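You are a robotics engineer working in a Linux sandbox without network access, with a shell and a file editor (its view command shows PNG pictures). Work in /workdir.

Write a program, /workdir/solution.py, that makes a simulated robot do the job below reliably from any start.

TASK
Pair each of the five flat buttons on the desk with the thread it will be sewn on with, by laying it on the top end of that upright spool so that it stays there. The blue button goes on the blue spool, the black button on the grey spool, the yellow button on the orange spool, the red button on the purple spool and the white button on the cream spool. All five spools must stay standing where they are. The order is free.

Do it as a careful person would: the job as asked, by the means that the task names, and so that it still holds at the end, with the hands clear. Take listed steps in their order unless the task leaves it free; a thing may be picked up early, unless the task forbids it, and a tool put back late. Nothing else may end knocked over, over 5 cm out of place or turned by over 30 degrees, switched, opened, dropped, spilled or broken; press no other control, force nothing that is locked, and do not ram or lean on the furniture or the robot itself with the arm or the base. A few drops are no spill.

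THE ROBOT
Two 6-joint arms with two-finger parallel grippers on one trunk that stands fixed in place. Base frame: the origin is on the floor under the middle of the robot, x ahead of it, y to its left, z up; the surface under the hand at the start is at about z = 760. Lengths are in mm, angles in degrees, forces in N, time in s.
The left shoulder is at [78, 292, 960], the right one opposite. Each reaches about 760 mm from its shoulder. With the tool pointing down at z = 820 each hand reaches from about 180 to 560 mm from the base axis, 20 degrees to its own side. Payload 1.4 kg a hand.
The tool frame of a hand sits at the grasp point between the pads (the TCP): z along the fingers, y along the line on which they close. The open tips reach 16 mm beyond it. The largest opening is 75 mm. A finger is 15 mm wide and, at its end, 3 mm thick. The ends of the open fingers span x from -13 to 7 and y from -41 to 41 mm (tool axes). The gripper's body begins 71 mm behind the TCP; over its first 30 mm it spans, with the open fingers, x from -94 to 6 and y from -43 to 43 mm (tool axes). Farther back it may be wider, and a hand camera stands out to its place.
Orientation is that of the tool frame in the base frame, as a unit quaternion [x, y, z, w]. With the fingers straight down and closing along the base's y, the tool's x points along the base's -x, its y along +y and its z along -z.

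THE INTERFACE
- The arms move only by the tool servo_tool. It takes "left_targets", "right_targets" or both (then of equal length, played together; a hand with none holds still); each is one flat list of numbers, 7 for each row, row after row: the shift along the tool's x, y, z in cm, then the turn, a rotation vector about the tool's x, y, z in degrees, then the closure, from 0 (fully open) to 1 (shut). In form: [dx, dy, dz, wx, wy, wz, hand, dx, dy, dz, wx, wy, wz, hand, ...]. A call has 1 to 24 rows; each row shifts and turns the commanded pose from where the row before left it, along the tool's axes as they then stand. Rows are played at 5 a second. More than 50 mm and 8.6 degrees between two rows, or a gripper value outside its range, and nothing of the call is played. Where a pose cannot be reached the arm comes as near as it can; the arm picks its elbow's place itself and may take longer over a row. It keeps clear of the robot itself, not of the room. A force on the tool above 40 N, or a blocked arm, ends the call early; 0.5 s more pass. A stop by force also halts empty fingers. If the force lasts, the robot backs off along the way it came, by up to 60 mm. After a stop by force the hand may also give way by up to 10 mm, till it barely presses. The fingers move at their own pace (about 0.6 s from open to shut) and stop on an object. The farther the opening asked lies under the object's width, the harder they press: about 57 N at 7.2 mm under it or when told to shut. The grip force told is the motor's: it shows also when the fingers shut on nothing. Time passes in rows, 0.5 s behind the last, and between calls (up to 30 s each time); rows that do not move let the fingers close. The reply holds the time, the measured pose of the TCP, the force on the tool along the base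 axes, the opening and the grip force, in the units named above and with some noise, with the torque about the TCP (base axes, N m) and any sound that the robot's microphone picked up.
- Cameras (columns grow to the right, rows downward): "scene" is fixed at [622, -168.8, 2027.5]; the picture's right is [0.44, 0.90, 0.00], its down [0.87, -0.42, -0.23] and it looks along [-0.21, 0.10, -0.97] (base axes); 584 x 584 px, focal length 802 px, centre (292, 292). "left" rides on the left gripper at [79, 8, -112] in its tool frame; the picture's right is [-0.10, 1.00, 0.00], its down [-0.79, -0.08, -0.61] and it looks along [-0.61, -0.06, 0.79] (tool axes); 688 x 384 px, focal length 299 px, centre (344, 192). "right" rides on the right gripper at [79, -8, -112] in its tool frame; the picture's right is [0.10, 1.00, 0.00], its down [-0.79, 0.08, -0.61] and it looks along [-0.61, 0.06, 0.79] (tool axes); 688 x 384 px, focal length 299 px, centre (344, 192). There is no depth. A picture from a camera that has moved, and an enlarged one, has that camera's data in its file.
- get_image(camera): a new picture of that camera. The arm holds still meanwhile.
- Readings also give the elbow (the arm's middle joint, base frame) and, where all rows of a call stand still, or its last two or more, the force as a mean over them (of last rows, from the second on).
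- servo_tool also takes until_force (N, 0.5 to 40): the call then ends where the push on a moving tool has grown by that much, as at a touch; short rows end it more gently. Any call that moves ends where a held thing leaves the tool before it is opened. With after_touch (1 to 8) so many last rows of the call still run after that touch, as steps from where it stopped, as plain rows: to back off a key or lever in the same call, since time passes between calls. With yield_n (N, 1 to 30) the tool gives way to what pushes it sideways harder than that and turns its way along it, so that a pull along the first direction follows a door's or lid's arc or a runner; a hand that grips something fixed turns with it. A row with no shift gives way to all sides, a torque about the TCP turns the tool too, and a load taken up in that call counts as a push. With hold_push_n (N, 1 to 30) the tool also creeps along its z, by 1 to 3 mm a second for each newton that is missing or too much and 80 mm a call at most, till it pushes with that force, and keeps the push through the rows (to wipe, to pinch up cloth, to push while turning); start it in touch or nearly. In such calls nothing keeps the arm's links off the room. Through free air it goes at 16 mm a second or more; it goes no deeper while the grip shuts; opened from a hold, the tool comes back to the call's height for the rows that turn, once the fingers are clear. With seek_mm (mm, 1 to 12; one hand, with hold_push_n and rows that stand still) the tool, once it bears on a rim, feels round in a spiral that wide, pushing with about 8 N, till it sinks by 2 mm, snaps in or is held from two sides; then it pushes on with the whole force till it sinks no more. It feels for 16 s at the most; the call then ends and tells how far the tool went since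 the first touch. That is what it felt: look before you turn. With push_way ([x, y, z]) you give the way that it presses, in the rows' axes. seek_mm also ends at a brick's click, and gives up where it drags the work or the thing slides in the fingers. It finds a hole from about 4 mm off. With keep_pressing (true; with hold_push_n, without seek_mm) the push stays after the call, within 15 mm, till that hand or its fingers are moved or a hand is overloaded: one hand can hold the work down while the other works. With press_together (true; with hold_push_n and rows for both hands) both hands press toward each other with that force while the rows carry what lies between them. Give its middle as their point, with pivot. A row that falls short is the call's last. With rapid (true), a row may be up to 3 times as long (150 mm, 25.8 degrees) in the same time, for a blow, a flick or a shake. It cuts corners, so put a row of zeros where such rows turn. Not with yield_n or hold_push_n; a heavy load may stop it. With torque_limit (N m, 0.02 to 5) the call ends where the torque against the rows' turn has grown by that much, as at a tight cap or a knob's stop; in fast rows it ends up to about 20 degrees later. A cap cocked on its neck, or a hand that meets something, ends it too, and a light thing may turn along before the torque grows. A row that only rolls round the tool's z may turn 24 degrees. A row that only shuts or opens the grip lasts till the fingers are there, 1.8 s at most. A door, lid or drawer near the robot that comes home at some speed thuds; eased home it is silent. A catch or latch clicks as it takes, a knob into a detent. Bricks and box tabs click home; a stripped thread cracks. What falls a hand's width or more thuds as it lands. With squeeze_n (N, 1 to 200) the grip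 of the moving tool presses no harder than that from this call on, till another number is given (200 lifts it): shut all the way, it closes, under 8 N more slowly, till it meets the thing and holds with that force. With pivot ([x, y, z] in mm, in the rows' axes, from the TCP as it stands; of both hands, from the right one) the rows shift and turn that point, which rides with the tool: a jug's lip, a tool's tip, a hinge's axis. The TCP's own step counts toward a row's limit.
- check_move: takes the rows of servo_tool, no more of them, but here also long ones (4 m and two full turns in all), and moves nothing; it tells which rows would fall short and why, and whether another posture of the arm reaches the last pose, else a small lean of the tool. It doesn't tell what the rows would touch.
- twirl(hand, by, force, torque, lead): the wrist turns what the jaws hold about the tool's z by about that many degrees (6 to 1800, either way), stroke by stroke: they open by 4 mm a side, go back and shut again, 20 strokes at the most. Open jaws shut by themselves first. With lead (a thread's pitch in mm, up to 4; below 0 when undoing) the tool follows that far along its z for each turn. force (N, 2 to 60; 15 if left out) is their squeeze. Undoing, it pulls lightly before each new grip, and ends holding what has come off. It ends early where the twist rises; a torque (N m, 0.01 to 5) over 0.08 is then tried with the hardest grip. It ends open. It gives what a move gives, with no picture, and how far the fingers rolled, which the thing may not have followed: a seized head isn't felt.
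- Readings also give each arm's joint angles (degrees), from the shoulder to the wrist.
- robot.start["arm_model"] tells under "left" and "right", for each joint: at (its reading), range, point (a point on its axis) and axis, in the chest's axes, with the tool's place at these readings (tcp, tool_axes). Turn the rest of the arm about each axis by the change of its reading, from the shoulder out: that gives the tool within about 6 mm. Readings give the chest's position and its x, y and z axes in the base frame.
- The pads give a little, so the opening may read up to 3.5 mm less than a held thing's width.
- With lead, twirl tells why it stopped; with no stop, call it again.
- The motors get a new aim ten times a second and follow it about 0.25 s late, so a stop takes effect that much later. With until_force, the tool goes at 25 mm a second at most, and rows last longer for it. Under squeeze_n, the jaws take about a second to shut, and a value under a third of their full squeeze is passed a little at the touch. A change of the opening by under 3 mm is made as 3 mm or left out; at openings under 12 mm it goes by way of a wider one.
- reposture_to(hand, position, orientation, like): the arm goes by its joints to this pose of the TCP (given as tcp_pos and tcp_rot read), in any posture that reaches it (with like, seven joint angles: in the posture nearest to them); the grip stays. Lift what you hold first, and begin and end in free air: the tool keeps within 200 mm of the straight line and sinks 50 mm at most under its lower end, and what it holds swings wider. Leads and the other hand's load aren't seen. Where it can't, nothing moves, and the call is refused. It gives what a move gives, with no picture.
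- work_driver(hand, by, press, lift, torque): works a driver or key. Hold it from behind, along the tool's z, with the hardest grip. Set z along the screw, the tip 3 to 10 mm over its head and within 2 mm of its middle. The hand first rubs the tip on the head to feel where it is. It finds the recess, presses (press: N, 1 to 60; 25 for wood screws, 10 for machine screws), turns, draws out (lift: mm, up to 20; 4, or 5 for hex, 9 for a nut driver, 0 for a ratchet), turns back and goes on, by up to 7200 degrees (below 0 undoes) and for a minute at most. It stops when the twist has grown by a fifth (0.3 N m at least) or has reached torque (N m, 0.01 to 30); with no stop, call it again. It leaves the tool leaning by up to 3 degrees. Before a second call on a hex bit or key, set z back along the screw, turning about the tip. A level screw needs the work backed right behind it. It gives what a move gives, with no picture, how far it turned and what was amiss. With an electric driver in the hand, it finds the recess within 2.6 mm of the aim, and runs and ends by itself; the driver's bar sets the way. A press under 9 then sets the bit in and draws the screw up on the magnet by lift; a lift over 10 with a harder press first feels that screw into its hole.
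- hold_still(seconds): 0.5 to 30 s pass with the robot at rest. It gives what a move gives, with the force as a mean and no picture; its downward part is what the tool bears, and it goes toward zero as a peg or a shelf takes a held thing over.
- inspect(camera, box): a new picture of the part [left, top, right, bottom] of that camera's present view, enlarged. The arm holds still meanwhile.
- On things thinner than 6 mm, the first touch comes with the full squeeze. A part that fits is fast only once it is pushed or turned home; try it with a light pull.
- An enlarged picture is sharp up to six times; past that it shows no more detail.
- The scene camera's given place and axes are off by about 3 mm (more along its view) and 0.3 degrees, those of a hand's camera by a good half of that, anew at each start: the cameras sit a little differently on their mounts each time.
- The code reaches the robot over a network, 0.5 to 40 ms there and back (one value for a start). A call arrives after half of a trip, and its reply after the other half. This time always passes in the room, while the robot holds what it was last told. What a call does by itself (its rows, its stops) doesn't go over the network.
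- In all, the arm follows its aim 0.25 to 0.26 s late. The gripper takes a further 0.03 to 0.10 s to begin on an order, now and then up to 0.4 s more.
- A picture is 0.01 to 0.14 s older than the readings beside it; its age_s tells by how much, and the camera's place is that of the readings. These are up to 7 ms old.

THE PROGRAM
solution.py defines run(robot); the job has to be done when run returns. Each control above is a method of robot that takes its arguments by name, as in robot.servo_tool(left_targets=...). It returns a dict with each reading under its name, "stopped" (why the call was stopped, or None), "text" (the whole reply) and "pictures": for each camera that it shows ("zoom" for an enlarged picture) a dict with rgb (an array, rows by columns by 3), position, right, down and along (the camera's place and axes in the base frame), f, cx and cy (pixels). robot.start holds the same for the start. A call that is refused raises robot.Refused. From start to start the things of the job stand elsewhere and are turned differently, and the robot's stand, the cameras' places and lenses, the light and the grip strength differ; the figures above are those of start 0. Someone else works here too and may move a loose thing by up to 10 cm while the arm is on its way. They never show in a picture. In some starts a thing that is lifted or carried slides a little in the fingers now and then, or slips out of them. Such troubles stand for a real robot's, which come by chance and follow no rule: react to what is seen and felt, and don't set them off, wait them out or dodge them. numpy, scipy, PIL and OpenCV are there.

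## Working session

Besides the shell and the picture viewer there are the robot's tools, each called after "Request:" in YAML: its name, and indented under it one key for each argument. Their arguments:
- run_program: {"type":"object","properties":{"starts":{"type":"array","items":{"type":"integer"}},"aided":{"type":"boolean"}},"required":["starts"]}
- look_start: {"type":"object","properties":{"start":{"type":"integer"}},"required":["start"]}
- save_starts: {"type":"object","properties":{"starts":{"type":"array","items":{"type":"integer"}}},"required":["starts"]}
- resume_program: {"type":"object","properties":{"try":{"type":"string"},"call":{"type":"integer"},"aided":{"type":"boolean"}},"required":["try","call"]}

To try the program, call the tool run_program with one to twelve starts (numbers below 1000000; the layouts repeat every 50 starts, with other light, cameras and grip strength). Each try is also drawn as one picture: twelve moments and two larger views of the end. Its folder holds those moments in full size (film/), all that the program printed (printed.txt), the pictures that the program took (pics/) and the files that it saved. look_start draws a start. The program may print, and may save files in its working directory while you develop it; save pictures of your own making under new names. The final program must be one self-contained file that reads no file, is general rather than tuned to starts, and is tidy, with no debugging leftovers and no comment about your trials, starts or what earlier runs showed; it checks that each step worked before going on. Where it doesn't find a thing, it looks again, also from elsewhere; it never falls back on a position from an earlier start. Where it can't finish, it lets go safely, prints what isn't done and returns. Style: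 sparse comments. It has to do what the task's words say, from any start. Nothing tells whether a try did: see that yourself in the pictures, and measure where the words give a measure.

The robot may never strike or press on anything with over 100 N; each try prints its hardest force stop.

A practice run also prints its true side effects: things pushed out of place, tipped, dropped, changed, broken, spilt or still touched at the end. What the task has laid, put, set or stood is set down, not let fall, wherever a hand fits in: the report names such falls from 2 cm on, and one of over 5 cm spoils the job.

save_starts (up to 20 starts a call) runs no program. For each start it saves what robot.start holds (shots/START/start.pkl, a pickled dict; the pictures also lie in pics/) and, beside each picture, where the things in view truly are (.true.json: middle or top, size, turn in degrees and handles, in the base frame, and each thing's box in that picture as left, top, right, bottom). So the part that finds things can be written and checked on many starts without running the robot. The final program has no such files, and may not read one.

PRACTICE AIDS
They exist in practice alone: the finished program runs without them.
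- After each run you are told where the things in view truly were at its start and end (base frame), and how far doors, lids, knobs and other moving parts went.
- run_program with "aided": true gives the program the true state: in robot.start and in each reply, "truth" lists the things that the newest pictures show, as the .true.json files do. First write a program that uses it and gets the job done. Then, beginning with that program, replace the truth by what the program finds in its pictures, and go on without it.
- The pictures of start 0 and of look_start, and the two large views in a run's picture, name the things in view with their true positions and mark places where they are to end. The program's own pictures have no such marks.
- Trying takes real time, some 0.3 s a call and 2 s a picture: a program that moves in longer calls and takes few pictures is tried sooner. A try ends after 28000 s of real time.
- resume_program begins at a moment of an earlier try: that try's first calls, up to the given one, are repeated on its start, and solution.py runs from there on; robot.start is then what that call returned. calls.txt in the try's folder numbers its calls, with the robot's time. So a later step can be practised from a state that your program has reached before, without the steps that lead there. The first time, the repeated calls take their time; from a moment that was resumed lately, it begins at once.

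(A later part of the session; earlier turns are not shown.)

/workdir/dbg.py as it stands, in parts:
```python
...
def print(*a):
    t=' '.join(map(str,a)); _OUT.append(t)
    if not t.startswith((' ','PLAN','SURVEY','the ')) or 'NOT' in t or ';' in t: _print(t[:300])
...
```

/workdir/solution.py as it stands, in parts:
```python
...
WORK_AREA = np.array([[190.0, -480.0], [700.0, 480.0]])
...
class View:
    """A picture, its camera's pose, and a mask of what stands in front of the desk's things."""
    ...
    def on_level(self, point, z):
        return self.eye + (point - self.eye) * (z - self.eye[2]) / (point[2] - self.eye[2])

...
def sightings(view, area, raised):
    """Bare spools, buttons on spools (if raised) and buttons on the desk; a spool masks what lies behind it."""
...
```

```bash
cd /workdir && cat src/d_arm.py; cat mk.sh; cat dbg.py
```

```text
def attitude(heading, tilt):
    """The tool's axes with level pads and the fingers leaning forward from straight down."""
    return turn([0, 0, heading]) @ turn([0, 180 - tilt, 0])


def finger(corners, side, opening):
    return (corners + [0, opening / 2, 0]) * [1, side, 1]


class Arm:
    """One arm: its kinematics, its motions, and the error of its readings against the map."""

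    JOINTS = [0, 1, 3, 4, 5, 6]
    DEAD_BAND = np.array([0.15, 0.5, 0.25, 0.2, 0.15, 0.15])
    MOST_DOUBT = np.array([8.0] * 3 + [3.0] * 3)

    def __init__(self, robot, side):
        self.robot, self.side = robot, side
        self.outward = 1 if side == "left" else -1
        start = robot.start
        model = {key: np.array(value) for key, value in start["arm_model"][side].items()}
        chest, chest_axes = np.array(start["chest position"]), np.array(start["chest axes"]).T
        self.zero, self.limits = model["at"][self.JOINTS], model["range"][self.JOINTS]
        self.joint_axes = unit(model["axis"][self.JOINTS] @ chest_axes.T)
        self.joint_points = model["point"][self.JOINTS] @ chest_axes.T + chest
        self.zero_pose = (chest + chest_axes @ model["tcp"],
                          Rotation.from_matrix(chest_axes @ model["tool_axes"].T).as_matrix())
        self.take_reading(start)
        self.aim, self.gap = self.reading, FULL_OPENING
        camera, (p, r) = View(start["pictures"][side]), self.reading
        self.camera_place, self.camera_axes = r.T @ (camera.eye - p), camera.axes @ r
        self.lead = np.outer([-1, 1], self.DEAD_BAND)  # by how much each joint trails, going down and up
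        self.forget_error()
        self.mount_shift = np.zeros(3)  # the camera's true place less its given one, in the tool frame
        self.held = None  # place and axis of the held button in the tool frame
        self.grip = None  # its key, and the place and tilt at which it was picked
        self.adrift = False  # a move fell short, so the commanded pose is known only roughly
        self.parked = self.calibrated = False

    def forget_error(self):
        self.shift, self.twist, self.doubt = np.zeros(3), np.eye(3), np.diag(self.MOST_DOUBT ** 2)

    def take_reading(self, reply):
        self.reading = (np.array(reply[f"{self.side}_tcp_pos"], float),
                        Rotation.from_quat(reply[f"{self.side}_tcp_rot"]).as_matrix())
        self.joints = np.array(reply[f"{self.side}_joint angles"], float)[self.JOINTS]
        self.opening, self.upthrust = reply[f"{self.side}_opening"], reply[f"{self.side}_force"][2]

    @property
    def rotation(self):
        return self.reading[1] @ self.twist

    @property
    def holding(self):
        return self.held is not None and self.opening > 2

    def to_map(self, points):
        return self.reading[0] + self.shift + points @ self.rotation.T

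    def to_tool(self, points):
        return (points - self.reading[0] - self.shift) @ self.rotation

    def reading_for(self, point, place, rotation):
        """What the arm reads when a point of the tool is at this place on the map."""
        return place - rotation @ point - self.shift, rotation @ self.twist.T

    def correct(self, error, doubt):
        self.shift = self.shift + error[:3]
        self.twist = self.reading[1].T @ turn(error[3:]) @ self.rotation
        self.doubt = doubt

    def forward(self, joints):
        r, t, axes, points = np.eye(3), np.zeros(3), [], []
        for axis, point, angle in zip(self.joint_axes, self.joint_points, joints - self.zero):
            axes.append(r @ axis)
            points.append(r @ point + t)
            step = turn(axes[-1] * angle)
            r, t = step @ r, step @ (t - points[-1]) + points[-1]
        p = r @ self.zero_pose[0] + t
        return p, r @ self.zero_pose[1], np.vstack([np.cross(np.radians(axes), p - points).T, np.transpose(axes)])

    def inverse(self, p, r, joints):
        for _ in range(25):
            at, facing, slope = self.forward(joints)
            miss = np.r_[p - at, turn_of(r @ facing.T)]
            if np.abs(miss).max() < 0.002:
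                return joints
            step = np.linalg.lstsq(slope, miss, rcond=None)[0]
            joints = joints + step / max(1, np.abs(step).max() / 20)
        return None

    def bearing(self, place):
        d = place - self.joint_points[0]
        return np.degrees(np.arctan2(d[1], d[0]))

    def posture(self, point, place, rotation):
        """Joint angles for a pose, or None if it lies near a limit or needs a straight arm."""
        seed = np.array([-self.outward * self.bearing(place), 25, 95, 30, 90, 0])
        joints = self.inverse(*self.reading_for(point, place, rotation), seed)
        if joints is None or joints[2] < 32 or np.any(np.abs(joints - self.limits.mean(axis=1))
                                                      > np.ptp(self.limits, axis=1) / 2 - 4):
            return None
        return joints

    def strain(self, place, rotation):
        """The cost of coming down at a place: the straighter the arm, the less exactly it moves."""
        postures = [self.posture(TIP, spot, rotation) for spot in (at_height(place, TRAVEL_HEIGHT), place)]
        if any(joints is None for joints in postures):
            return np.inf
        return (max(50 - min(joints[2] for joints in postures), 0) / 4) ** 2

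    def clears_trunk(self, place, rotation):
        """Asks the robot whether the hand can come down at a place, with some room to spare."""
        spots = at_height(place, TRAVEL_HEIGHT), place - [12, 0, 12]
        poses = [self.aim] + [self.reading_for(TIP, spot, rotation) for spot in spots]
        rows = [[*r0.T @ (p - p0) / 10, *turn_of(r0.T @ r)] for (p0, r0), (p, r) in zip(poses, poses[1:])]
        return "row 2: the arm would meet" not in self.robot.check_move(**self.targets(rows))["text"]

    def targets(self, rows):
        closure = np.clip(1 - self.gap / FULL_OPENING, 0, 1)
        return {f"{self.side}_targets": [float(value) for row in rows for value in (*row, closure)]}

    def play(self, rows, aim, **options):
        before = self.reading
        reply = self.robot.servo_tool(**self.targets(rows), **options)
        self.take_reading(reply)
        self.aim, self.parked = aim, False
        if reply["stopped"] or "out of reach" in reply["text"]:
            self.aim, self.adrift = self.reading, True
        self.add_doubt(before)
        if reply["stopped"] or np.linalg.norm(self.aim[0] - aim[0]) > 20:
            raise Setback(f"the {self.side} arm did not get there: {reply['stopped'] or 'out of reach'}")

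    def add_doubt(self, before):
        """The error of the readings changes with the posture."""
        moved = np.linalg.norm(self.reading[0] - before[0])
        turned = np.linalg.norm(turn_of(self.reading[1] @ before[1].T))
        sideways = unit(np.cross(UP, self.reading[0] - self.joint_points[0]))
        drift, swivel = 0.25 + 0.02 * moved + 0.06 * turned, 0.15 + 0.004 * moved + 0.03 * turned
        self.doubt = self.doubt + np.diag([drift ** 2] * 3 + [swivel ** 2] * 3)
        self.doubt[:3, :3] += 2.0 ** 2 * np.outer(sideways, sideways)  # play in the first joint
        cap = np.minimum(self.MOST_DOUBT / np.sqrt(np.diag(self.doubt)), 1)
        self.doubt *= np.outer(cap, cap)

    def glide(self, p, r, pace, swing=0.0):
        """Shifts the commanded pose along a line, easing in and out, and lets the arm settle.

        pace is in mm a row; swing is the largest joint turn, which slows a nearly straight arm down.
        """
        p0, r0 = self.aim
        spin = turn_of(r0.T @ r)
        count = int(np.ceil(1.5 * max(np.linalg.norm(p - p0) / pace, np.linalg.norm(spin) / 8, 6 * swing / pace, 0.1)))
        rest = [[0] * 6] * (2 if pace < 30 else 4)
        if count + len(rest) > 24:
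            self.glide((p0 + p) / 2, r0 @ turn(spin / 2), pace, swing / 2)
            return self.glide(p, r, pace, swing / 2)
        s = np.linspace(0, 1, count + 1)
        s = s * s * (3 - 2 * s)
        rows = [[*(r0 @ turn(spin * a)).T @ (p - p0) * (b - a) / 10, *spin * (b - a)] for a, b in zip(s, s[1:])]
        self.play(rows + rest, (p, r))

    def travel(self, point, place, rotation):
        self.lead = np.outer([-1, 1], self.DEAD_BAND)
        self.glide(*self.reading_for(point, place, rotation), pace=45)

    def step(self, point, place, rotation, pace=12, learn=0.6):
        """A short move, aimed beyond its goal by what the joints' friction will take."""
        start = self.inverse(*self.reading, self.joints)
        goal = self.inverse(*self.reading_for(point, place, rotation), self.joints)
        if start is None or goal is None:
            raise Setback(f"the {self.side} arm cannot reach {np.round(place)}")
        ways = np.array([goal < start - 0.05, goal > start + 0.05])
        lead = np.where(ways.any(axis=0), (ways * self.lead).sum(axis=0), self.lead.mean(axis=0))
        self.glide(*self.forward(goal + lead)[:2], pace, np.abs(goal - start).max())
        end = self.inverse(*self.reading, self.joints)
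        if end is not None:
            stuck = np.abs(end - start) < 0.2 * np.abs(goal - start)
            more = learn * (goal - end + stuck * np.sign(goal - start) * 0.15)
            self.lead = np.sort(np.clip(self.lead + ways * more, -2, 2), axis=0)

    def touch_down(self, point, place, rotation):
        """Lowers the hand in short steps until the desk stops it, then eases the pressure."""
        self.step(point, place + 3 * UP, rotation, learn=0)
        for depth in (0, 2.5, 5, 7.5, 10):
            before = self.reading[0][2]
            self.step(point, place - depth * UP, rotation, learn=0)
            stalled = before - self.reading[0][2] < 1 and (self.to_map(point) - place)[2] < 0.6 * depth - 0.5
            if depth >= 5 and stalled and self.upthrust > 3.5:
                break
        self.step(point, np.r_[place[:2], self.to_map(point)[2] - 1.2], rotation, learn=0)

    def set_gap(self, gap, **options):
        self.gap = gap
        self.play([[0] * 6] * 2, self.aim, **options)

    def rise(self):
        """Lifts the fingers to where they clear the spools: straight up, as far as the arm's reach allows."""
        tip = self.to_map(TIP)
        if tip[2] < TRAVEL_HEIGHT - 12:
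            for back in (0, 0.01, 0.02, 0.04, 0.08):
                goal = at_height(tip + back * (self.joint_points[0] - tip), TRAVEL_HEIGHT)
                joints = self.inverse(*self.reading_for(TIP, goal, self.rotation), self.joints)
                if joints is not None and joints[2] > 22:
                    break
            self.step(TIP, goal, self.rotation, pace=20, learn=0)

    def park(self):
        if not self.parked:
            self.rise()
            self.gap = FULL_OPENING
            tip = self.to_map(TIP)
            if tip[2] < 900 and abs(tip[1]) < 400:
                self.travel(TIP, np.r_[tip[:2] + 0.2 * (self.joint_points[0] - tip)[:2], 910], self.rotation)
            self.travel(TIP, np.array([225, 500 * self.outward, 960]), attitude(50 * self.outward, 0))
            self.parked = True
            if self.adrift:
                self.take_reading(self.robot.reposture_to(
                    hand=self.side, position=self.aim[0].tolist(), like=np.insert(self.joints, 2, 0).tolist(),
                    orientation=Rotation.from_matrix(self.aim[1]).as_quat().tolist()))
                self.adrift = False
            if np.linalg.norm(self.shift) > 20 or np.linalg.norm(turn_of(self.twist)) > 9:
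                self.forget_error()

    def look(self, middle=None, span=None, masked=True):
        """A picture in the map's frame, with the hand masked; enlarged to a span round a place if given."""
        if middle is None:
            picture = self.robot.get_image(camera=self.side)["pictures"][self.side]
        else:
            whole = self.robot.start["pictures"][self.side]
            x, y, depth = self.camera_axes @ (self.to_tool(middle) - self.camera_place)
            size = np.array(whole["rgb"].shape[1::-1])
            half = size / 2 * np.clip(whole["f"] * span / max(depth, 50) / size[1], 1 / 6, 1)
            centre = np.clip([whole["cx"], whole["cy"]] + whole["f"] * np.array([x, y]) / max(depth, 50),
                             half, size - half)
            box = [float(value) for value in (*(centre - half), *(centre + half))]
            picture = self.robot.inspect(camera=self.side, box=box)["pictures"]["zoom"]
        view = View(picture)
        r = view.axes.T @ self.camera_axes
        self.reading = view.eye - r @ self.camera_place, r
        view.displace(self.rotation @ r.T, self.reading[0], self.shift + self.rotation @ self.mount_shift)
        if masked:
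            for side in (-1, 1):
                view.hide(self.to_map(finger(FINGER_END, side, self.opening)), 1)
                view.hide(self.to_map(finger(FINGER_ROOT, side, self.opening)), 2)
            view.hide(self.to_map(PALM), 2)
            if self.held:
                view.hide(self.to_map(turned_points(RIM[0], *self.held)), 0.8)
        return view

    def calibrate(self):
        """Finds the camera's true place on the hand from the outlines of the open fingers."""
        def outlines(place, _):
            for side in (-1, 1):
                corners = place + finger(FINGER_OUTLINE, side, FULL_OPENING) @ self.rotation.T
                yield *along_path(view, corners, 90, closed=False), 0

        view = self.look(self.to_map(np.array([-2.0, 0, 9])), 64, masked=False)
        guesses = [self.to_map(np.array([x, y, 0])) for x in (-2.5, 0, 2.5) for y in (-2, 0, 2)]
        s = max((fit_outlines(view, "hand", outlines, guess, UP, 0.01, 3) for guess in guesses), key=lambda s: s.merit)
        shift = self.to_tool(s.place)
        if s.support.min() > 0.5 and s.support.mean() > 0.72 and np.linalg.norm(shift) < 12:
            self.mount_shift, self.calibrated = -shift, True


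cd /workdir; python mk.py "$@"; python -c "import solution"


# ---- debug wrapper
import time,pickle,traceback
np.set_printoptions(suppress=True,precision=1,linewidth=200)
LOG=[];T0=time.time();STATE={'truth':None,'n':0,'t':0}
def _draw(v,s,gain=1.5,out=260):
    c=v.project(s.place-(0 if s.kind=='button' else 25)*s.axis); w=(22 if s.kind=='button' else 42)*s.scale; z=out/2/w
    M=np.array([[z,0,out/2-z*c[0]],[0,z,out/2-z*c[1]]])
    im=cv2.warpAffine(np.clip(v.rgb[:,:,::-1]*gain,0,255).astype(np.uint8),M,(out,out),flags=cv2.INTER_AREA)
    for pts,nor,sg in silhouettes(v,SHAPE[s.kind],s.place,s.axis):
        u=v.project(pts)
        for p,ok in zip(u@M[:,:2].T+M[:,2],v.shows(u)): cv2.circle(im,(int(p[0]*8),int(p[1]*8)),6,(0,255,0) if ok else (0,0,255),-1,cv2.LINE_AA,3)
    cv2.putText(im,str(STATE['n']),(3,14),0,0.5,(255,255,255))
    return im
def _s(s): return f"{s.kind} {s.place} lean{turn_between(s.axis,UP)[:2]} sup{(s.support*100).astype(int)} vis{(s.visible*100).astype(int)} m{s.merit:.2f}"+('' if s.colour is None else f" col{np.round(s.colour*100).astype(int)}")
def _wrap(cls,name,after=None,before=None):
    f=getattr(cls,name)
    def g(*a,**k):
        if before: before(*a,**k)
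        r=f(*a,**k)
        if after: after(r,*a,**k)
        return r
    setattr(cls,name,g)
IMS=[]
def _look(v,arm,*a,**k):
    STATE['view']=v;STATE['n']+=1
    LOG.append(dict(n=STATE['n'],jpg=cv2.imencode('.png',v.rgb.astype(np.uint8))[1],eye=v.eye,axes=v.axes,f=v.f,centre=v.centre,hidden=cv2.imencode('.png',v.hidden)[1],tcp=arm.to_map(np.zeros(3)),rot=arm.rotation,opening=arm.opening,held=arm.held,side=arm.side,places=dict(STATE['job'].desk.places),args=a,truth=STATE['truth']))
_wrap(Arm,'look',_look)
def _reg0(d,arm,seen,sure): STATE['old']=(arm.shift.copy(),arm.rotation.copy(),dict(d.places))
def _reg(r,d,arm,seen,sure):
    o=STATE['old']
    for k,s in seen.items():
        print(f"   #{STATE['n']} {'ok ' if k in r else 'OUT'} {k[1]} {_s(s)} mv{(d.places[k]-o[2].get(k,d.places[k]))[:2] if k in d.places else ''}")
        if sure: IMS.append(_draw(STATE['view'],s))
    print(f"   #{STATE['n']} dshift{arm.shift-o[0]} dtw{turn_of(arm.rotation@o[1].T)} shift{arm.shift} sd{np.sqrt(np.diag(arm.doubt))}")
_wrap(Desk,'register',_reg,_reg0)
STEPS=[]
def _step(r,arm,point,place,rotation,**k):
    STEPS.append((arm.side,arm.trace,k,arm.to_map(point)-place,STATE['t']))
    print(f"  step to {place} miss{arm.to_map(point)-place} rot{turn_of(arm.rotation@rotation.T)} F{STATE['reply'][arm.side+'_force']}")
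_wrap(Arm,'step',_step)
_wrap(Arm,'travel',lambda r,arm,point,place,rotation,**k:print(f"  travel {arm.side} to {place} miss{arm.to_map(point)-place} t={STATE['t']}"))
_wrap(Arm,'set_gap',lambda r,arm,gap,**k:print(f"  gap {gap} -> {arm.opening} force {STATE['reply'][arm.side+'_finger_force']}",_tr()))
_wrap(Job,'plan',lambda r,j,name,arms:print('PLAN',name,r[0].side,r[1],round(r[2]),'real',round(time.time()-T0)))
def _hold(r,j,arm,**k):
    s=j.last
    print(f"   #{STATE['n']} HELD {arm.held[0]} axis{arm.held[1]*57.3} fit{arm.to_tool(s.place)} {(s.axis@arm.rotation*57.3)[:2]} open {arm.opening} sup{s.support[0]:.2f} m{s.merit:.2f}"); IMS.append(_draw(STATE['view'],s))
_m=measure
def measure(*a,**k):
    STATE['s']=_m(*a,**k); return STATE['s']
def _la(r,j,arm,key,*a):
    if not r: print(f"   #{STATE['n']} LOOKFAIL {key} {_s(j.last)}"); IMS.append(255-_draw(STATE['view'],j.last))
_wrap(Job,'look_at',_la)
_wrap(Job,'check_hold',_hold)
_wrap(Arm,'calibrate',lambda r,arm:print(f"  #{STATE['n']} CALIB {arm.side} {arm.calibrated} {arm.mount_shift}"))
def _home(r,j,arm,key,point,rotation,height,*a,**k): print(f"  HOME {key[1]} h={height} {r} miss{arm.to_map(point)-j.desk.places[key]-height*UP}")
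_wrap(Job,'home_in',_home)
def _fix(r,j,arm,key): print(f"   target in tool {arm.to_tool(j.desk.places[key])} tip z {arm.to_map(TIP)[2]-DESK:.1f}")
_wrap(Job,'fix_on',_fix)
def _tr():
    return ''
def _ident(r,d,seen,doubt):
    for s in seen:
        k=[k for k in r if r[k] is s]
        if not k or doubt<10: print('    seen',k[0][1] if k else '-----',_s(s))
_wrap(Desk,'identify',_ident)
_wrap(Desk,'survey',lambda r,d:print('SURVEY lost',d.lost,'paired',[n for n in PAIRS if d.paired(n)],'real',round(time.time()-T0)))
_wrap(Job,'__init__',before=lambda j,r:STATE.update(job=j))
class Spy:
    def __init__(s,r): s.r=r
    def __getattr__(s,n):
        f=getattr(s.r,n)
        if n in('start','Refused'): return f
        def g(*a,**k):
            x=f(*a,**k)
            if 'truth' in x: STATE['truth']=x['truth']
            if 't' in x: STATE['reply']=x;STATE['t']=x['t']
            if n!='check_move' and 'out of reach' in x.get('text',''): print('!!!! short',STATE['t'],[l for l in x['text'].split('\n') if 'out of reach' in l][0][55:])
            if x.get('stopped') or 'sound' in x.get('text','').lower() or 'hear' in x.get('text','').lower(): print('!!!!',n,STATE['t'],x.get('stopped'),[l for l in x['text'].split('\n') if 'sound' in l.lower() or 'hear' in l.lower()])
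            return x
        return g
_run=run
_print=print;_OUT=[]
def print(*a):
    t=' '.join(map(str,a)); _OUT.append(t)
    if not t.startswith((' ','PLAN','SURVEY','the ')) or 'NOT' in t or ';' in t: _print(t[:300])
def run(robot):
    try: _run(Spy(robot))
    except Exception: print(traceback.format_exc()[-290:]); _OUT.append(traceback.format_exc())
    pickle.dump(LOG,open('log.pkl','wb')); pickle.dump(STEPS,open('steps.pkl','wb'))
    for p in range(0,len(IMS),30):
        ims=IMS[p:p+30]; ims+=[np.zeros_like(ims[0])]*(-len(ims)%6)
        cv2.imwrite(f'fits{p//30}.jpg',np.vstack([np.hstack(ims[i:i+6]) for i in range(0,len(ims),6)]))
    print(('.'*99+'\n')*0+'end real',round(time.time()-T0),'t',STATE['t'])
    open('log.txt','w').write('\n'.join(_OUT))
```

```bash
cd /workdir && cat runs/022_start47/calls.txt | cut -c1-140 | awk 'NR>=1' | grep -n -i -E "get_image|scene" | head -80; cat runs/022_start47/pics/000_scene.json | head -c 800; ls shots | tr '\n' ' '
```

```text
16:16 18.7 s get_image
21:21 23.1 s get_image
49:49 51.5 s get_image
173:173 96.5 s get_image
175:175 97.2 s get_image
195:195 119.4 s get_image
203:203 125.8 s get_image
226:226 148.3 s get_image
258:258 179.0 s get_image
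266:266 183.9 s get_image
285:285 202.7 s get_image
319:319 232.1 s get_image
332:332 238.0 s get_image
351:351 259.4 s get_image
379:379 288.6 s get_image
381:381 291.5 s get_image
383:383 294.6 s get_image
409:409 313.9 s get_image
435:435 331.4 s get_image
437:437 334.5 s get_image
440:440 337.1 s get_image
442:442 340.6 s get_image
444:444 344.7 s get_image
446:446 348.5 s get_image
448:448 353.6 s get_image
450:450 356.9 s get_image
452:452 359.9 s get_image
454:454 365.2 s get_image
456:456 369.9 s get_image
460:460 378.8 s get_image
462:462 382.1 s get_image
464:464 386.4 s get_image
466:466 389.7 s get_image
468:468 392.6 s get_image
470:470 396.7 s get_image
483:483 411.5 s get_image
485:485 414.7 s get_image
488:488 417.6 s get_image
490:490 421.2 s get_image
492:492 425.7 s get_image
494:494 429.8 s get_image
496:496 435.0 s get_image
498:498 438.4 s get_image
500:500 441.2 s get_image
502:502 446.4 s get_image
504:504 451.1 s get_image
508:508 460.0 s get_image
510:510 463.1 s get_image
512:512 467.5 s get_image
514:514 470.8 s get_image
516:516 473.6 s get_image
518:518 478.0 s get_image
531:531 493.5 s get_image
556:556 511.3 s get_image
558:558 514.5 s get_image
561:561 517.5 s get_image
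563:563 521.0 s get_image
565:565 525.4 s get_image
567:567 529.4 s get_image
569:569 534.7 s get_image
571:571 538.1 s get_image
573:573 540.9 s get_image
575:575 546.2 s get_image
577:577 550.9 s get_image
581:581 559.8 s get_image
583:583 563.2 s get_image
585:585 567.6 s get_image
587:587 571.0 s get_image
589:589 573.8 s get_image
591:591 578.1 s get_image
604:604 593.6 s get_image
630:630 611.5 s get_image
632:632 614.4 s get_image
635:635 617.3 s get_image
637:637 620.8 s get_image
639:639 625.3 s get_image
641:641 629.3 s get_image
643:643 634.6 s get_image
645:645 638.0 s get_image
647:647 641.0 s get_image
{"position": [721.9, -83.6, 1992.3], "right": [0.1677, 0.9858, 0.0], "down": [0.9302, -0.1583, -0.3313], "along": [-0.3266, 0.0556, -0.9435], "f": 802.3, "cx": 292.0, "cy": 292.0, "age_s": 0.093}0 1 10 11 12 13 14 15 16 17 18 19 2 20 21 22 23 24 25 26 27 28 29 3 4 5 6 7 8 9 
```

```bash
cd /workdir && python - <<'E'
import cv2,numpy as np
ims=[cv2.imread(f'runs/022_start47/pics/{i:03d}_zoom.png') for i in range(4,11)]
print([i.shape for i in ims])
ims=[cv2.resize(i,(480,480)) for i in ims]+[np.zeros((480,480,3),np.uint8)]
cv2.imwrite('v47a.png',np.vstack([np.hstack(ims[:4]),np.hstack(ims[4:])]))
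E
```

```text
[(584, 584, 3), (584, 584, 3), (584, 584, 3), (584, 584, 3), (584, 584, 3), (584, 584, 3), (584, 584, 3)]
```

View /workdir/v47a.png

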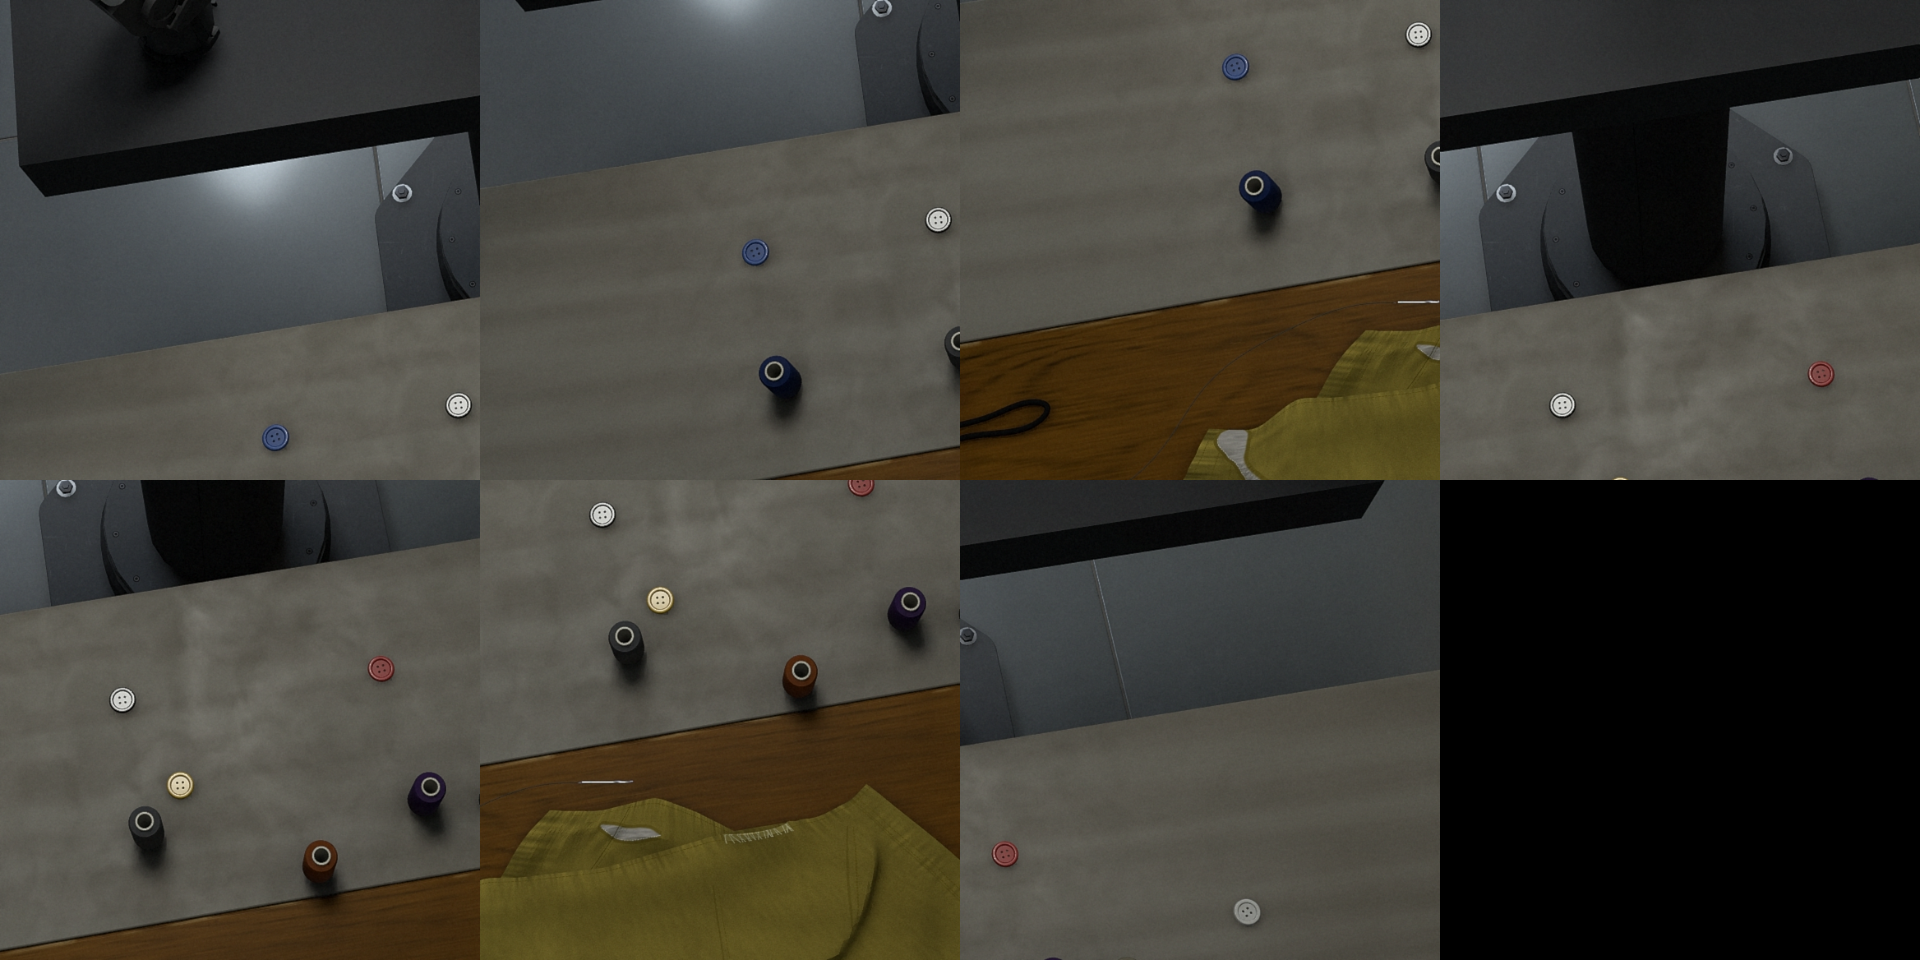

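```bash
cd /workdir && sed -n 315,352p runs/022_start47/calls.txt | cut -c1-120; ls runs/022_start47/pics | grep png | awk -F_ '$1>=315 && $1<=352' | tr '\n' ' '; ls shots/3 shots/3/pics; head -c 1500 shots/3/pics/*scene.true.json; ls runs | awk -F_ '{print $1}' | uniq -c | tr '\n' ' '; df -h . | tail -1
```

```text
315 226.7 s check_move
316 226.7 s check_move
317 226.8 s check_move
318 232.1 s servo_tool
319 232.1 s get_image
320 233.1 s inspect
321 233.2 s check_move
322 233.4 s check_move
323 233.6 s check_move
324 233.6 s check_move
325 233.6 s check_move
326 233.8 s check_move
327 233.8 s check_move
328 233.8 s check_move
329 233.9 s check_move
330 236.3 s servo_tool
331 238.0 s servo_tool
332 238.0 s get_image
333 241.2 s servo_tool
334 241.2 s inspect
335 243.4 s servo_tool
336 243.4 s inspect
337 245.1 s servo_tool
338 245.1 s inspect
339 246.3 s servo_tool
340 247.4 s servo_tool
341 248.7 s servo_tool
342 249.8 s servo_tool
343 250.9 s servo_tool
344 250.9 s inspect
345 252.9 s servo_tool
346 252.9 s inspect
347 255.7 s servo_tool
348 255.7 s inspect
349 255.8 s check_move
350 259.4 s servo_tool
351 259.4 s get_image
352 260.9 s inspect
316_zoom.png 317_zoom.png 319_zoom.png 322_zoom.png 323_zoom.png 327_zoom.png 330_zoom.png 331_zoom.png 332_zoom.png 333_zoom.png 334_zoom.png 335_zoom.png 337_zoom.png 338_zoom.png 339_zoom.png 349_left.png 350_zoom.png shots/3:
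pics
start.pkl

shots/3/pics:
000_left.json
000_left.png
000_left.true.json
000_right.json
000_right.png
000_right.true.json
000_scene.json
000_scene.png
000_scene.true.json
{"time_s": 0.0, "things": [{"name": "button", "centre": [474.0, -359.0, 762.0], "size": [22.0, 21.0, 4.0], "yaw": 33.0, "tilt": 0, "foot_top_z": [760.0, 764.0], "box": [217, 499, 233, 516]}, {"name": "thread spool", "centre": [582.0, -303.0, 789.0], "size": [25.0, 25.0, 58.0], "yaw": -125.0, "tilt": 0, "foot_top_z": [760.0, 818.0], "box": [305, 497, 326, 518]}, {"name": "button", "centre": [491.0, -233.0, 762.0], "size": [22.0, 21.0, 4.0], "yaw": -8.0, "tilt": 0, "foot_top_z": [760.0, 764.0], "box": [272, 421, 286, 437]}, {"name": "thread spool", "centre": [551.0, -177.0, 789.0], "size": [25.0, 25.0, 58.0], "yaw": 91.0, "tilt": 0, "foot_top_z": [760.0, 818.0], "box": [325, 399, 346, 421]}, {"name": "button", "centre": [487.0, -155.0, 762.0], "size": [22.0, 21.0, 4.0], "yaw": 164.0, "tilt": 0, "foot_top_z": [760.0, 764.0], "box": [293, 371, 308, 386]}, {"name": "thread spool", "centre": [581.0, -76.0, 789.0], "size": [25.0, 25.0, 58.0], "yaw": 101.0, "tilt": 0, "foot_top_z": [760.0, 818.0], "box": [374, 343, 397, 367]}, {"name": "button", "centre": [416.0, 15.0, 762.0], "size": [22.0, 21.0, 4.0], "yaw": -165.0, "tilt": 0, "foot_top_z": [760.0, 764.0], "box": [302, 252, 316, 265]}, {"name": "thread spool", "centre": [517.0, 47.0, 789.0], "size": [25.0, 25.0, 58.0], "yaw": -163.0, "tilt": 0, "foot_top_z": [760.0, 818.0], "box": [370, 250, 391, 276]}, {"name": "button", "centre": [476.0, 169.0, 762.0], "size": [22.0, 21.0, 4.0], "yaw": 27.0, "tilt": 0, "foot_top_z": [760.0, 764.0      1 003       1 004       1 005       6 006       2 007       6 008       1 009       4 010       4 011       8 012      12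 013      12 015       1 016       1 017       4 018       4 019       6 020      10 021      10 022 /dev/vda        252G  8.9G   73G  11% /
```

```bash
cd /workdir && python - <<'E'
import cv2,numpy as np,glob,json,os
from solution import *
fs=sorted(glob.glob('runs/022_start47/pics/*.png'))
P=np.array([404,-97,762.])
# locate the bright button in scene picture
def load(f):
    d=json.load(open(f[:-4]+'.json')); d['rgb']=cv2.imread(f)[:,:,::-1]; return View(d)
v=load('runs/022_start47/pics/008_zoom.png')
for s in sightings(v,WORK_AREA,False):
    print(s.kind,v.on_level(s.place,s.level).round(),s.colour.round(2))
v=load('runs/022_start47/pics/010_zoom.png')
for s in sightings(v,WORK_AREA,False):
    print(s.kind,v.on_level(s.place,s.level).round(),s.colour.round(2))
print([os.path.basename(f) for f in fs if 'zoom' not in f])
E
cat runs/022_start47/pics/349_left.json; python -c "
import json
d=json.load(open('/workdir/shots/3/pics/000_scene.true.json'))
print(d.keys()); print([ (t['name'],t.get('colour')) for t in d['things']]); print({k:v for k,v in d.items() if k!='things'})"; cat t25.py | head -40
```

```text
spool [ 499. -118.  818.] [-0.58 -0.04 -0.08]
spool [547.   7. 818.] [-0.21  0.58  0.71]
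spool [510.  98. 818.] [-0.5   0.36 -0.77]
button [465. -88. 762.] [0.52 0.06 0.17]
button [ 389. -123.  762.] [ 0.47 -0.03 -0.06]
button [398.  87. 762.] [ 0.14  0.66 -0.05]
button [478. 268. 762.] [ 0.5  -0.03 -0.06]
button [398.  87. 762.] [ 0.13  0.66 -0.05]
button [204.  92. 762.] [-0.36  0.01 -0.02]
['000_left.png', '000_right.png', '000_scene.png', '019_right.png', '024_right.png', '057_right.png', '189_right.png', '191_right.png', '214_left.png', '223_left.png', '249_left.png', '284_left.png', '292_left.png', '313_left.png', '349_left.png', '363_left.png', '383_left.png', '413_left.png', '415_left.png', '418_left.png', '445_left.png', '472_left.png', '474_left.png', '477_left.png', '479_left.png', '481_left.png', '483_left.png', '486_left.png', '488_left.png', '490_left.png', '492_left.png', '494_left.png', '499_right.png', '501_right.png', '503_right.png', '505_right.png', '507_right.png', '510_right.png', '523_left.png', '525_left.png', '529_left.png', '531_left.png', '533_left.png', '535_left.png', '537_left.png', '539_left.png', '542_left.png', '544_left.png', '546_left.png', '550_right.png', '552_right.png', '555_right.png', '557_right.png', '559_right.png', '561_right.png', '575_left.png', '600_left.png', '602_left.png', '605_left.png', '608_left.png', '610_left.png', '612_left.png', '614_left.png', '616_left.png', '618_left.png', '620_left.png', '623_left.png', '627_right.png', '629_right.png', '631_right.png', '633_right.png', '635_right.png', '637_right.png', '651_left.png', '678_left.png', '680_left.png', '683_left.png', '685_left.png', '687_left.png', '689_left.png', '691_left.png', '693_left.png', '695_left.png', '698_left.png', '700_left.png', '704_right.png', '706_right.png', '708_right.png', '710_right.png', '712_right.png', '714_right.png']
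{"position": [245.5, -24.1, 999.1], "right": [0.5764, 0.8171, -0.0142], "down": [0.6428, -0.4425, 0.6253], "along": [0.5046, -0.3695, -0.7802], "f": 298.9, "cx": 344.0, "cy": 192.0, "age_s": 0.051}dict_keys(['time_s', 'things'])
[('button', None), ('thread spool', None), ('button', None), ('thread spool', None), ('button', None), ('thread spool', None), ('button', None), ('thread spool', None), ('button', None), ('thread spool', None), ('sewing thread', None), ('wrist strap', None)]
{'time_s': 0.0}
from lg import *
d=sys.argv[1]; L=load(d); ims=[]
key=(sys.argv[2],sys.argv[3])
for n in map(int,sys.argv[4:]):
    e=L[n]; v=view_of(e); p=e['places'][key]
    fits=[measure(v,key[0],p,reach=r,depth=r/200) for r in (2.5,12)]
    s=max(fits,key=lambda s:s.sound+s.merit)
    print(n,ss(s),'sd',np.sqrt(np.diag(s.spread)))
    im=np.clip(v.rgb[:,:,::-1]*2,0,255).astype(np.uint8).copy()
    for pts,nor,sg in silhouettes(v,SHAPE[s.kind],s.place,s.axis):
        for u in v.project(pts): cv2.circle(im,(int(u[0]*8),int(u[1]*8)),6,(0,255,0),-1,cv2.LINE_AA,3)
    cv2.putText(im,str(n),(3,14),0,0.5,(255,255,255)); ims.append(im)
montage(ims,'v/a.png',2,688)
```

```bash
cd /workdir && python - <<'E'
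import cv2,numpy as np,glob,json,os
from solution import *
def load(f):
    d=json.load(open(f[:-4]+'.json')); d['rgb']=cv2.imread(f)[:,:,::-1]; return View(d)
fs=[f for f in sorted(glob.glob('runs/022_start47/pics/*.png')) if 349<=int(os.path.basename(f)[:3])<=384]
print([os.path.basename(f) for f in fs])
ims=[cv2.resize(cv2.imread(f),(516,288)) for f in fs[:12]]
ims+=[np.zeros_like(ims[0])]*(-len(ims)%3)
cv2.imwrite('v47b.png',np.vstack([np.hstack(ims[i:i+3]) for i in range(0,len(ims),3)]))
for f in ['019_right','024_right','214_left','223_left','349_left','363_left']:
    v=load(f'runs/022_start47/pics/{f}.png'); print(f)
    for s in sightings(v,WORK_AREA,True): print('  ',s.kind,s.place.round(),s.colour.round(2))
E
```

```text
['349_left.png', '350_zoom.png', '363_left.png', '365_zoom.png', '367_zoom.png', '369_zoom.png', '376_zoom.png', '378_zoom.png', '380_zoom.png', '383_left.png', '384_zoom.png']
019_right
   spool [ 495. -250.  819.] [-0.3  -0.16 -0.58]
   spool [493. 104. 824.] [-0.43  0.24 -0.51]
   spool [530.  12. 825.] [0.06 0.28 0.2 ]
   spool [499. 158. 825.] [-0.02  0.03  0.07]
   button [ 384. -118.  761.] [-1.14 -0.07 -0.12]
   button [ 390. -266.  762.] [ 0.22 -0.48 -0.64]
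   button [477. -63. 745.] [0.2  0.12 1.06]
   button [389. 101. 758.] [ 0.17  1.28 -0.02]
024_right
   spool [ 494. -115.  819.] [-0.4  -0.04 -0.1 ]
   spool [534.   9. 822.] [-0.06  0.49  0.48]
   spool [ 499. -255.  816.] [-0.62 -0.21 -0.81]
   button [ 384. -123.  760.] [-1.33 -0.06 -0.13]
   button [ 391. -271.  760.] [ 0.22 -0.74 -0.74]
   button [467. -77. 755.] [0.46 0.14 1.44]
214_left
   spool [538.  23. 807.] [0.1  0.54 0.59]
   spool [501. 113. 812.] [-0.24  0.33 -0.74]
   spool [ 494. -103.  805.] [-0.46 -0.02 -0.08]
   button [ 379. -108.  756.] [-1.27 -0.06 -0.14]
   button [456. -72. 752.] [0.42 0.15 1.36]
223_left
   spool [541.  21. 809.] [0.17 0.55 0.68]
   spool [ 496. -105.  809.] [-0.72 -0.06 -0.1 ]
   button [ 497. -247.  807.] [ 0.28 -0.55 -0.71]
   button [ 528. -144.  830.] [1.07 0.06 0.78]
   button [460. -76. 753.] [0.46 0.16 1.72]
   button [ 634. -115.  751.] [0.01 0.12 0.83]
   button [ 602. -166.  753.] [0.04 0.13 0.93]
349_left
   spool [ 502. -101.  805.] [-0.18 -0.   -0.04]
   button [542.  28. 813.] [0.68 0.17 1.34]
   button [ 500. -242.  803.] [ 0.29 -0.57 -0.7 ]
   button [ 383. -104.  757.] [-0.85 -0.08 -0.11]
   button [463. -88. 786.] [-0.96 -0.07 -0.16]
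   button [ 579. -153.  770.] [1.27 0.17 0.92]
363_left
   spool [ 497. -100.  811.] [-0.35 -0.02 -0.08]
   button [ 502. -243.  806.] [ 1.23 -0.57 -0.61]
   button [561.  30. 804.] [0.41 0.17 1.28]
   button [ 384. -105.  761.] [-1.19 -0.08 -0.13]
   button [508.  19. 781.] [-0.9   0.6   0.65]
   button [ 600. -156.  758.] [1.33 0.16 0.88]
   button [ 554. -151.  760.] [0.36 0.4  1.05]
```

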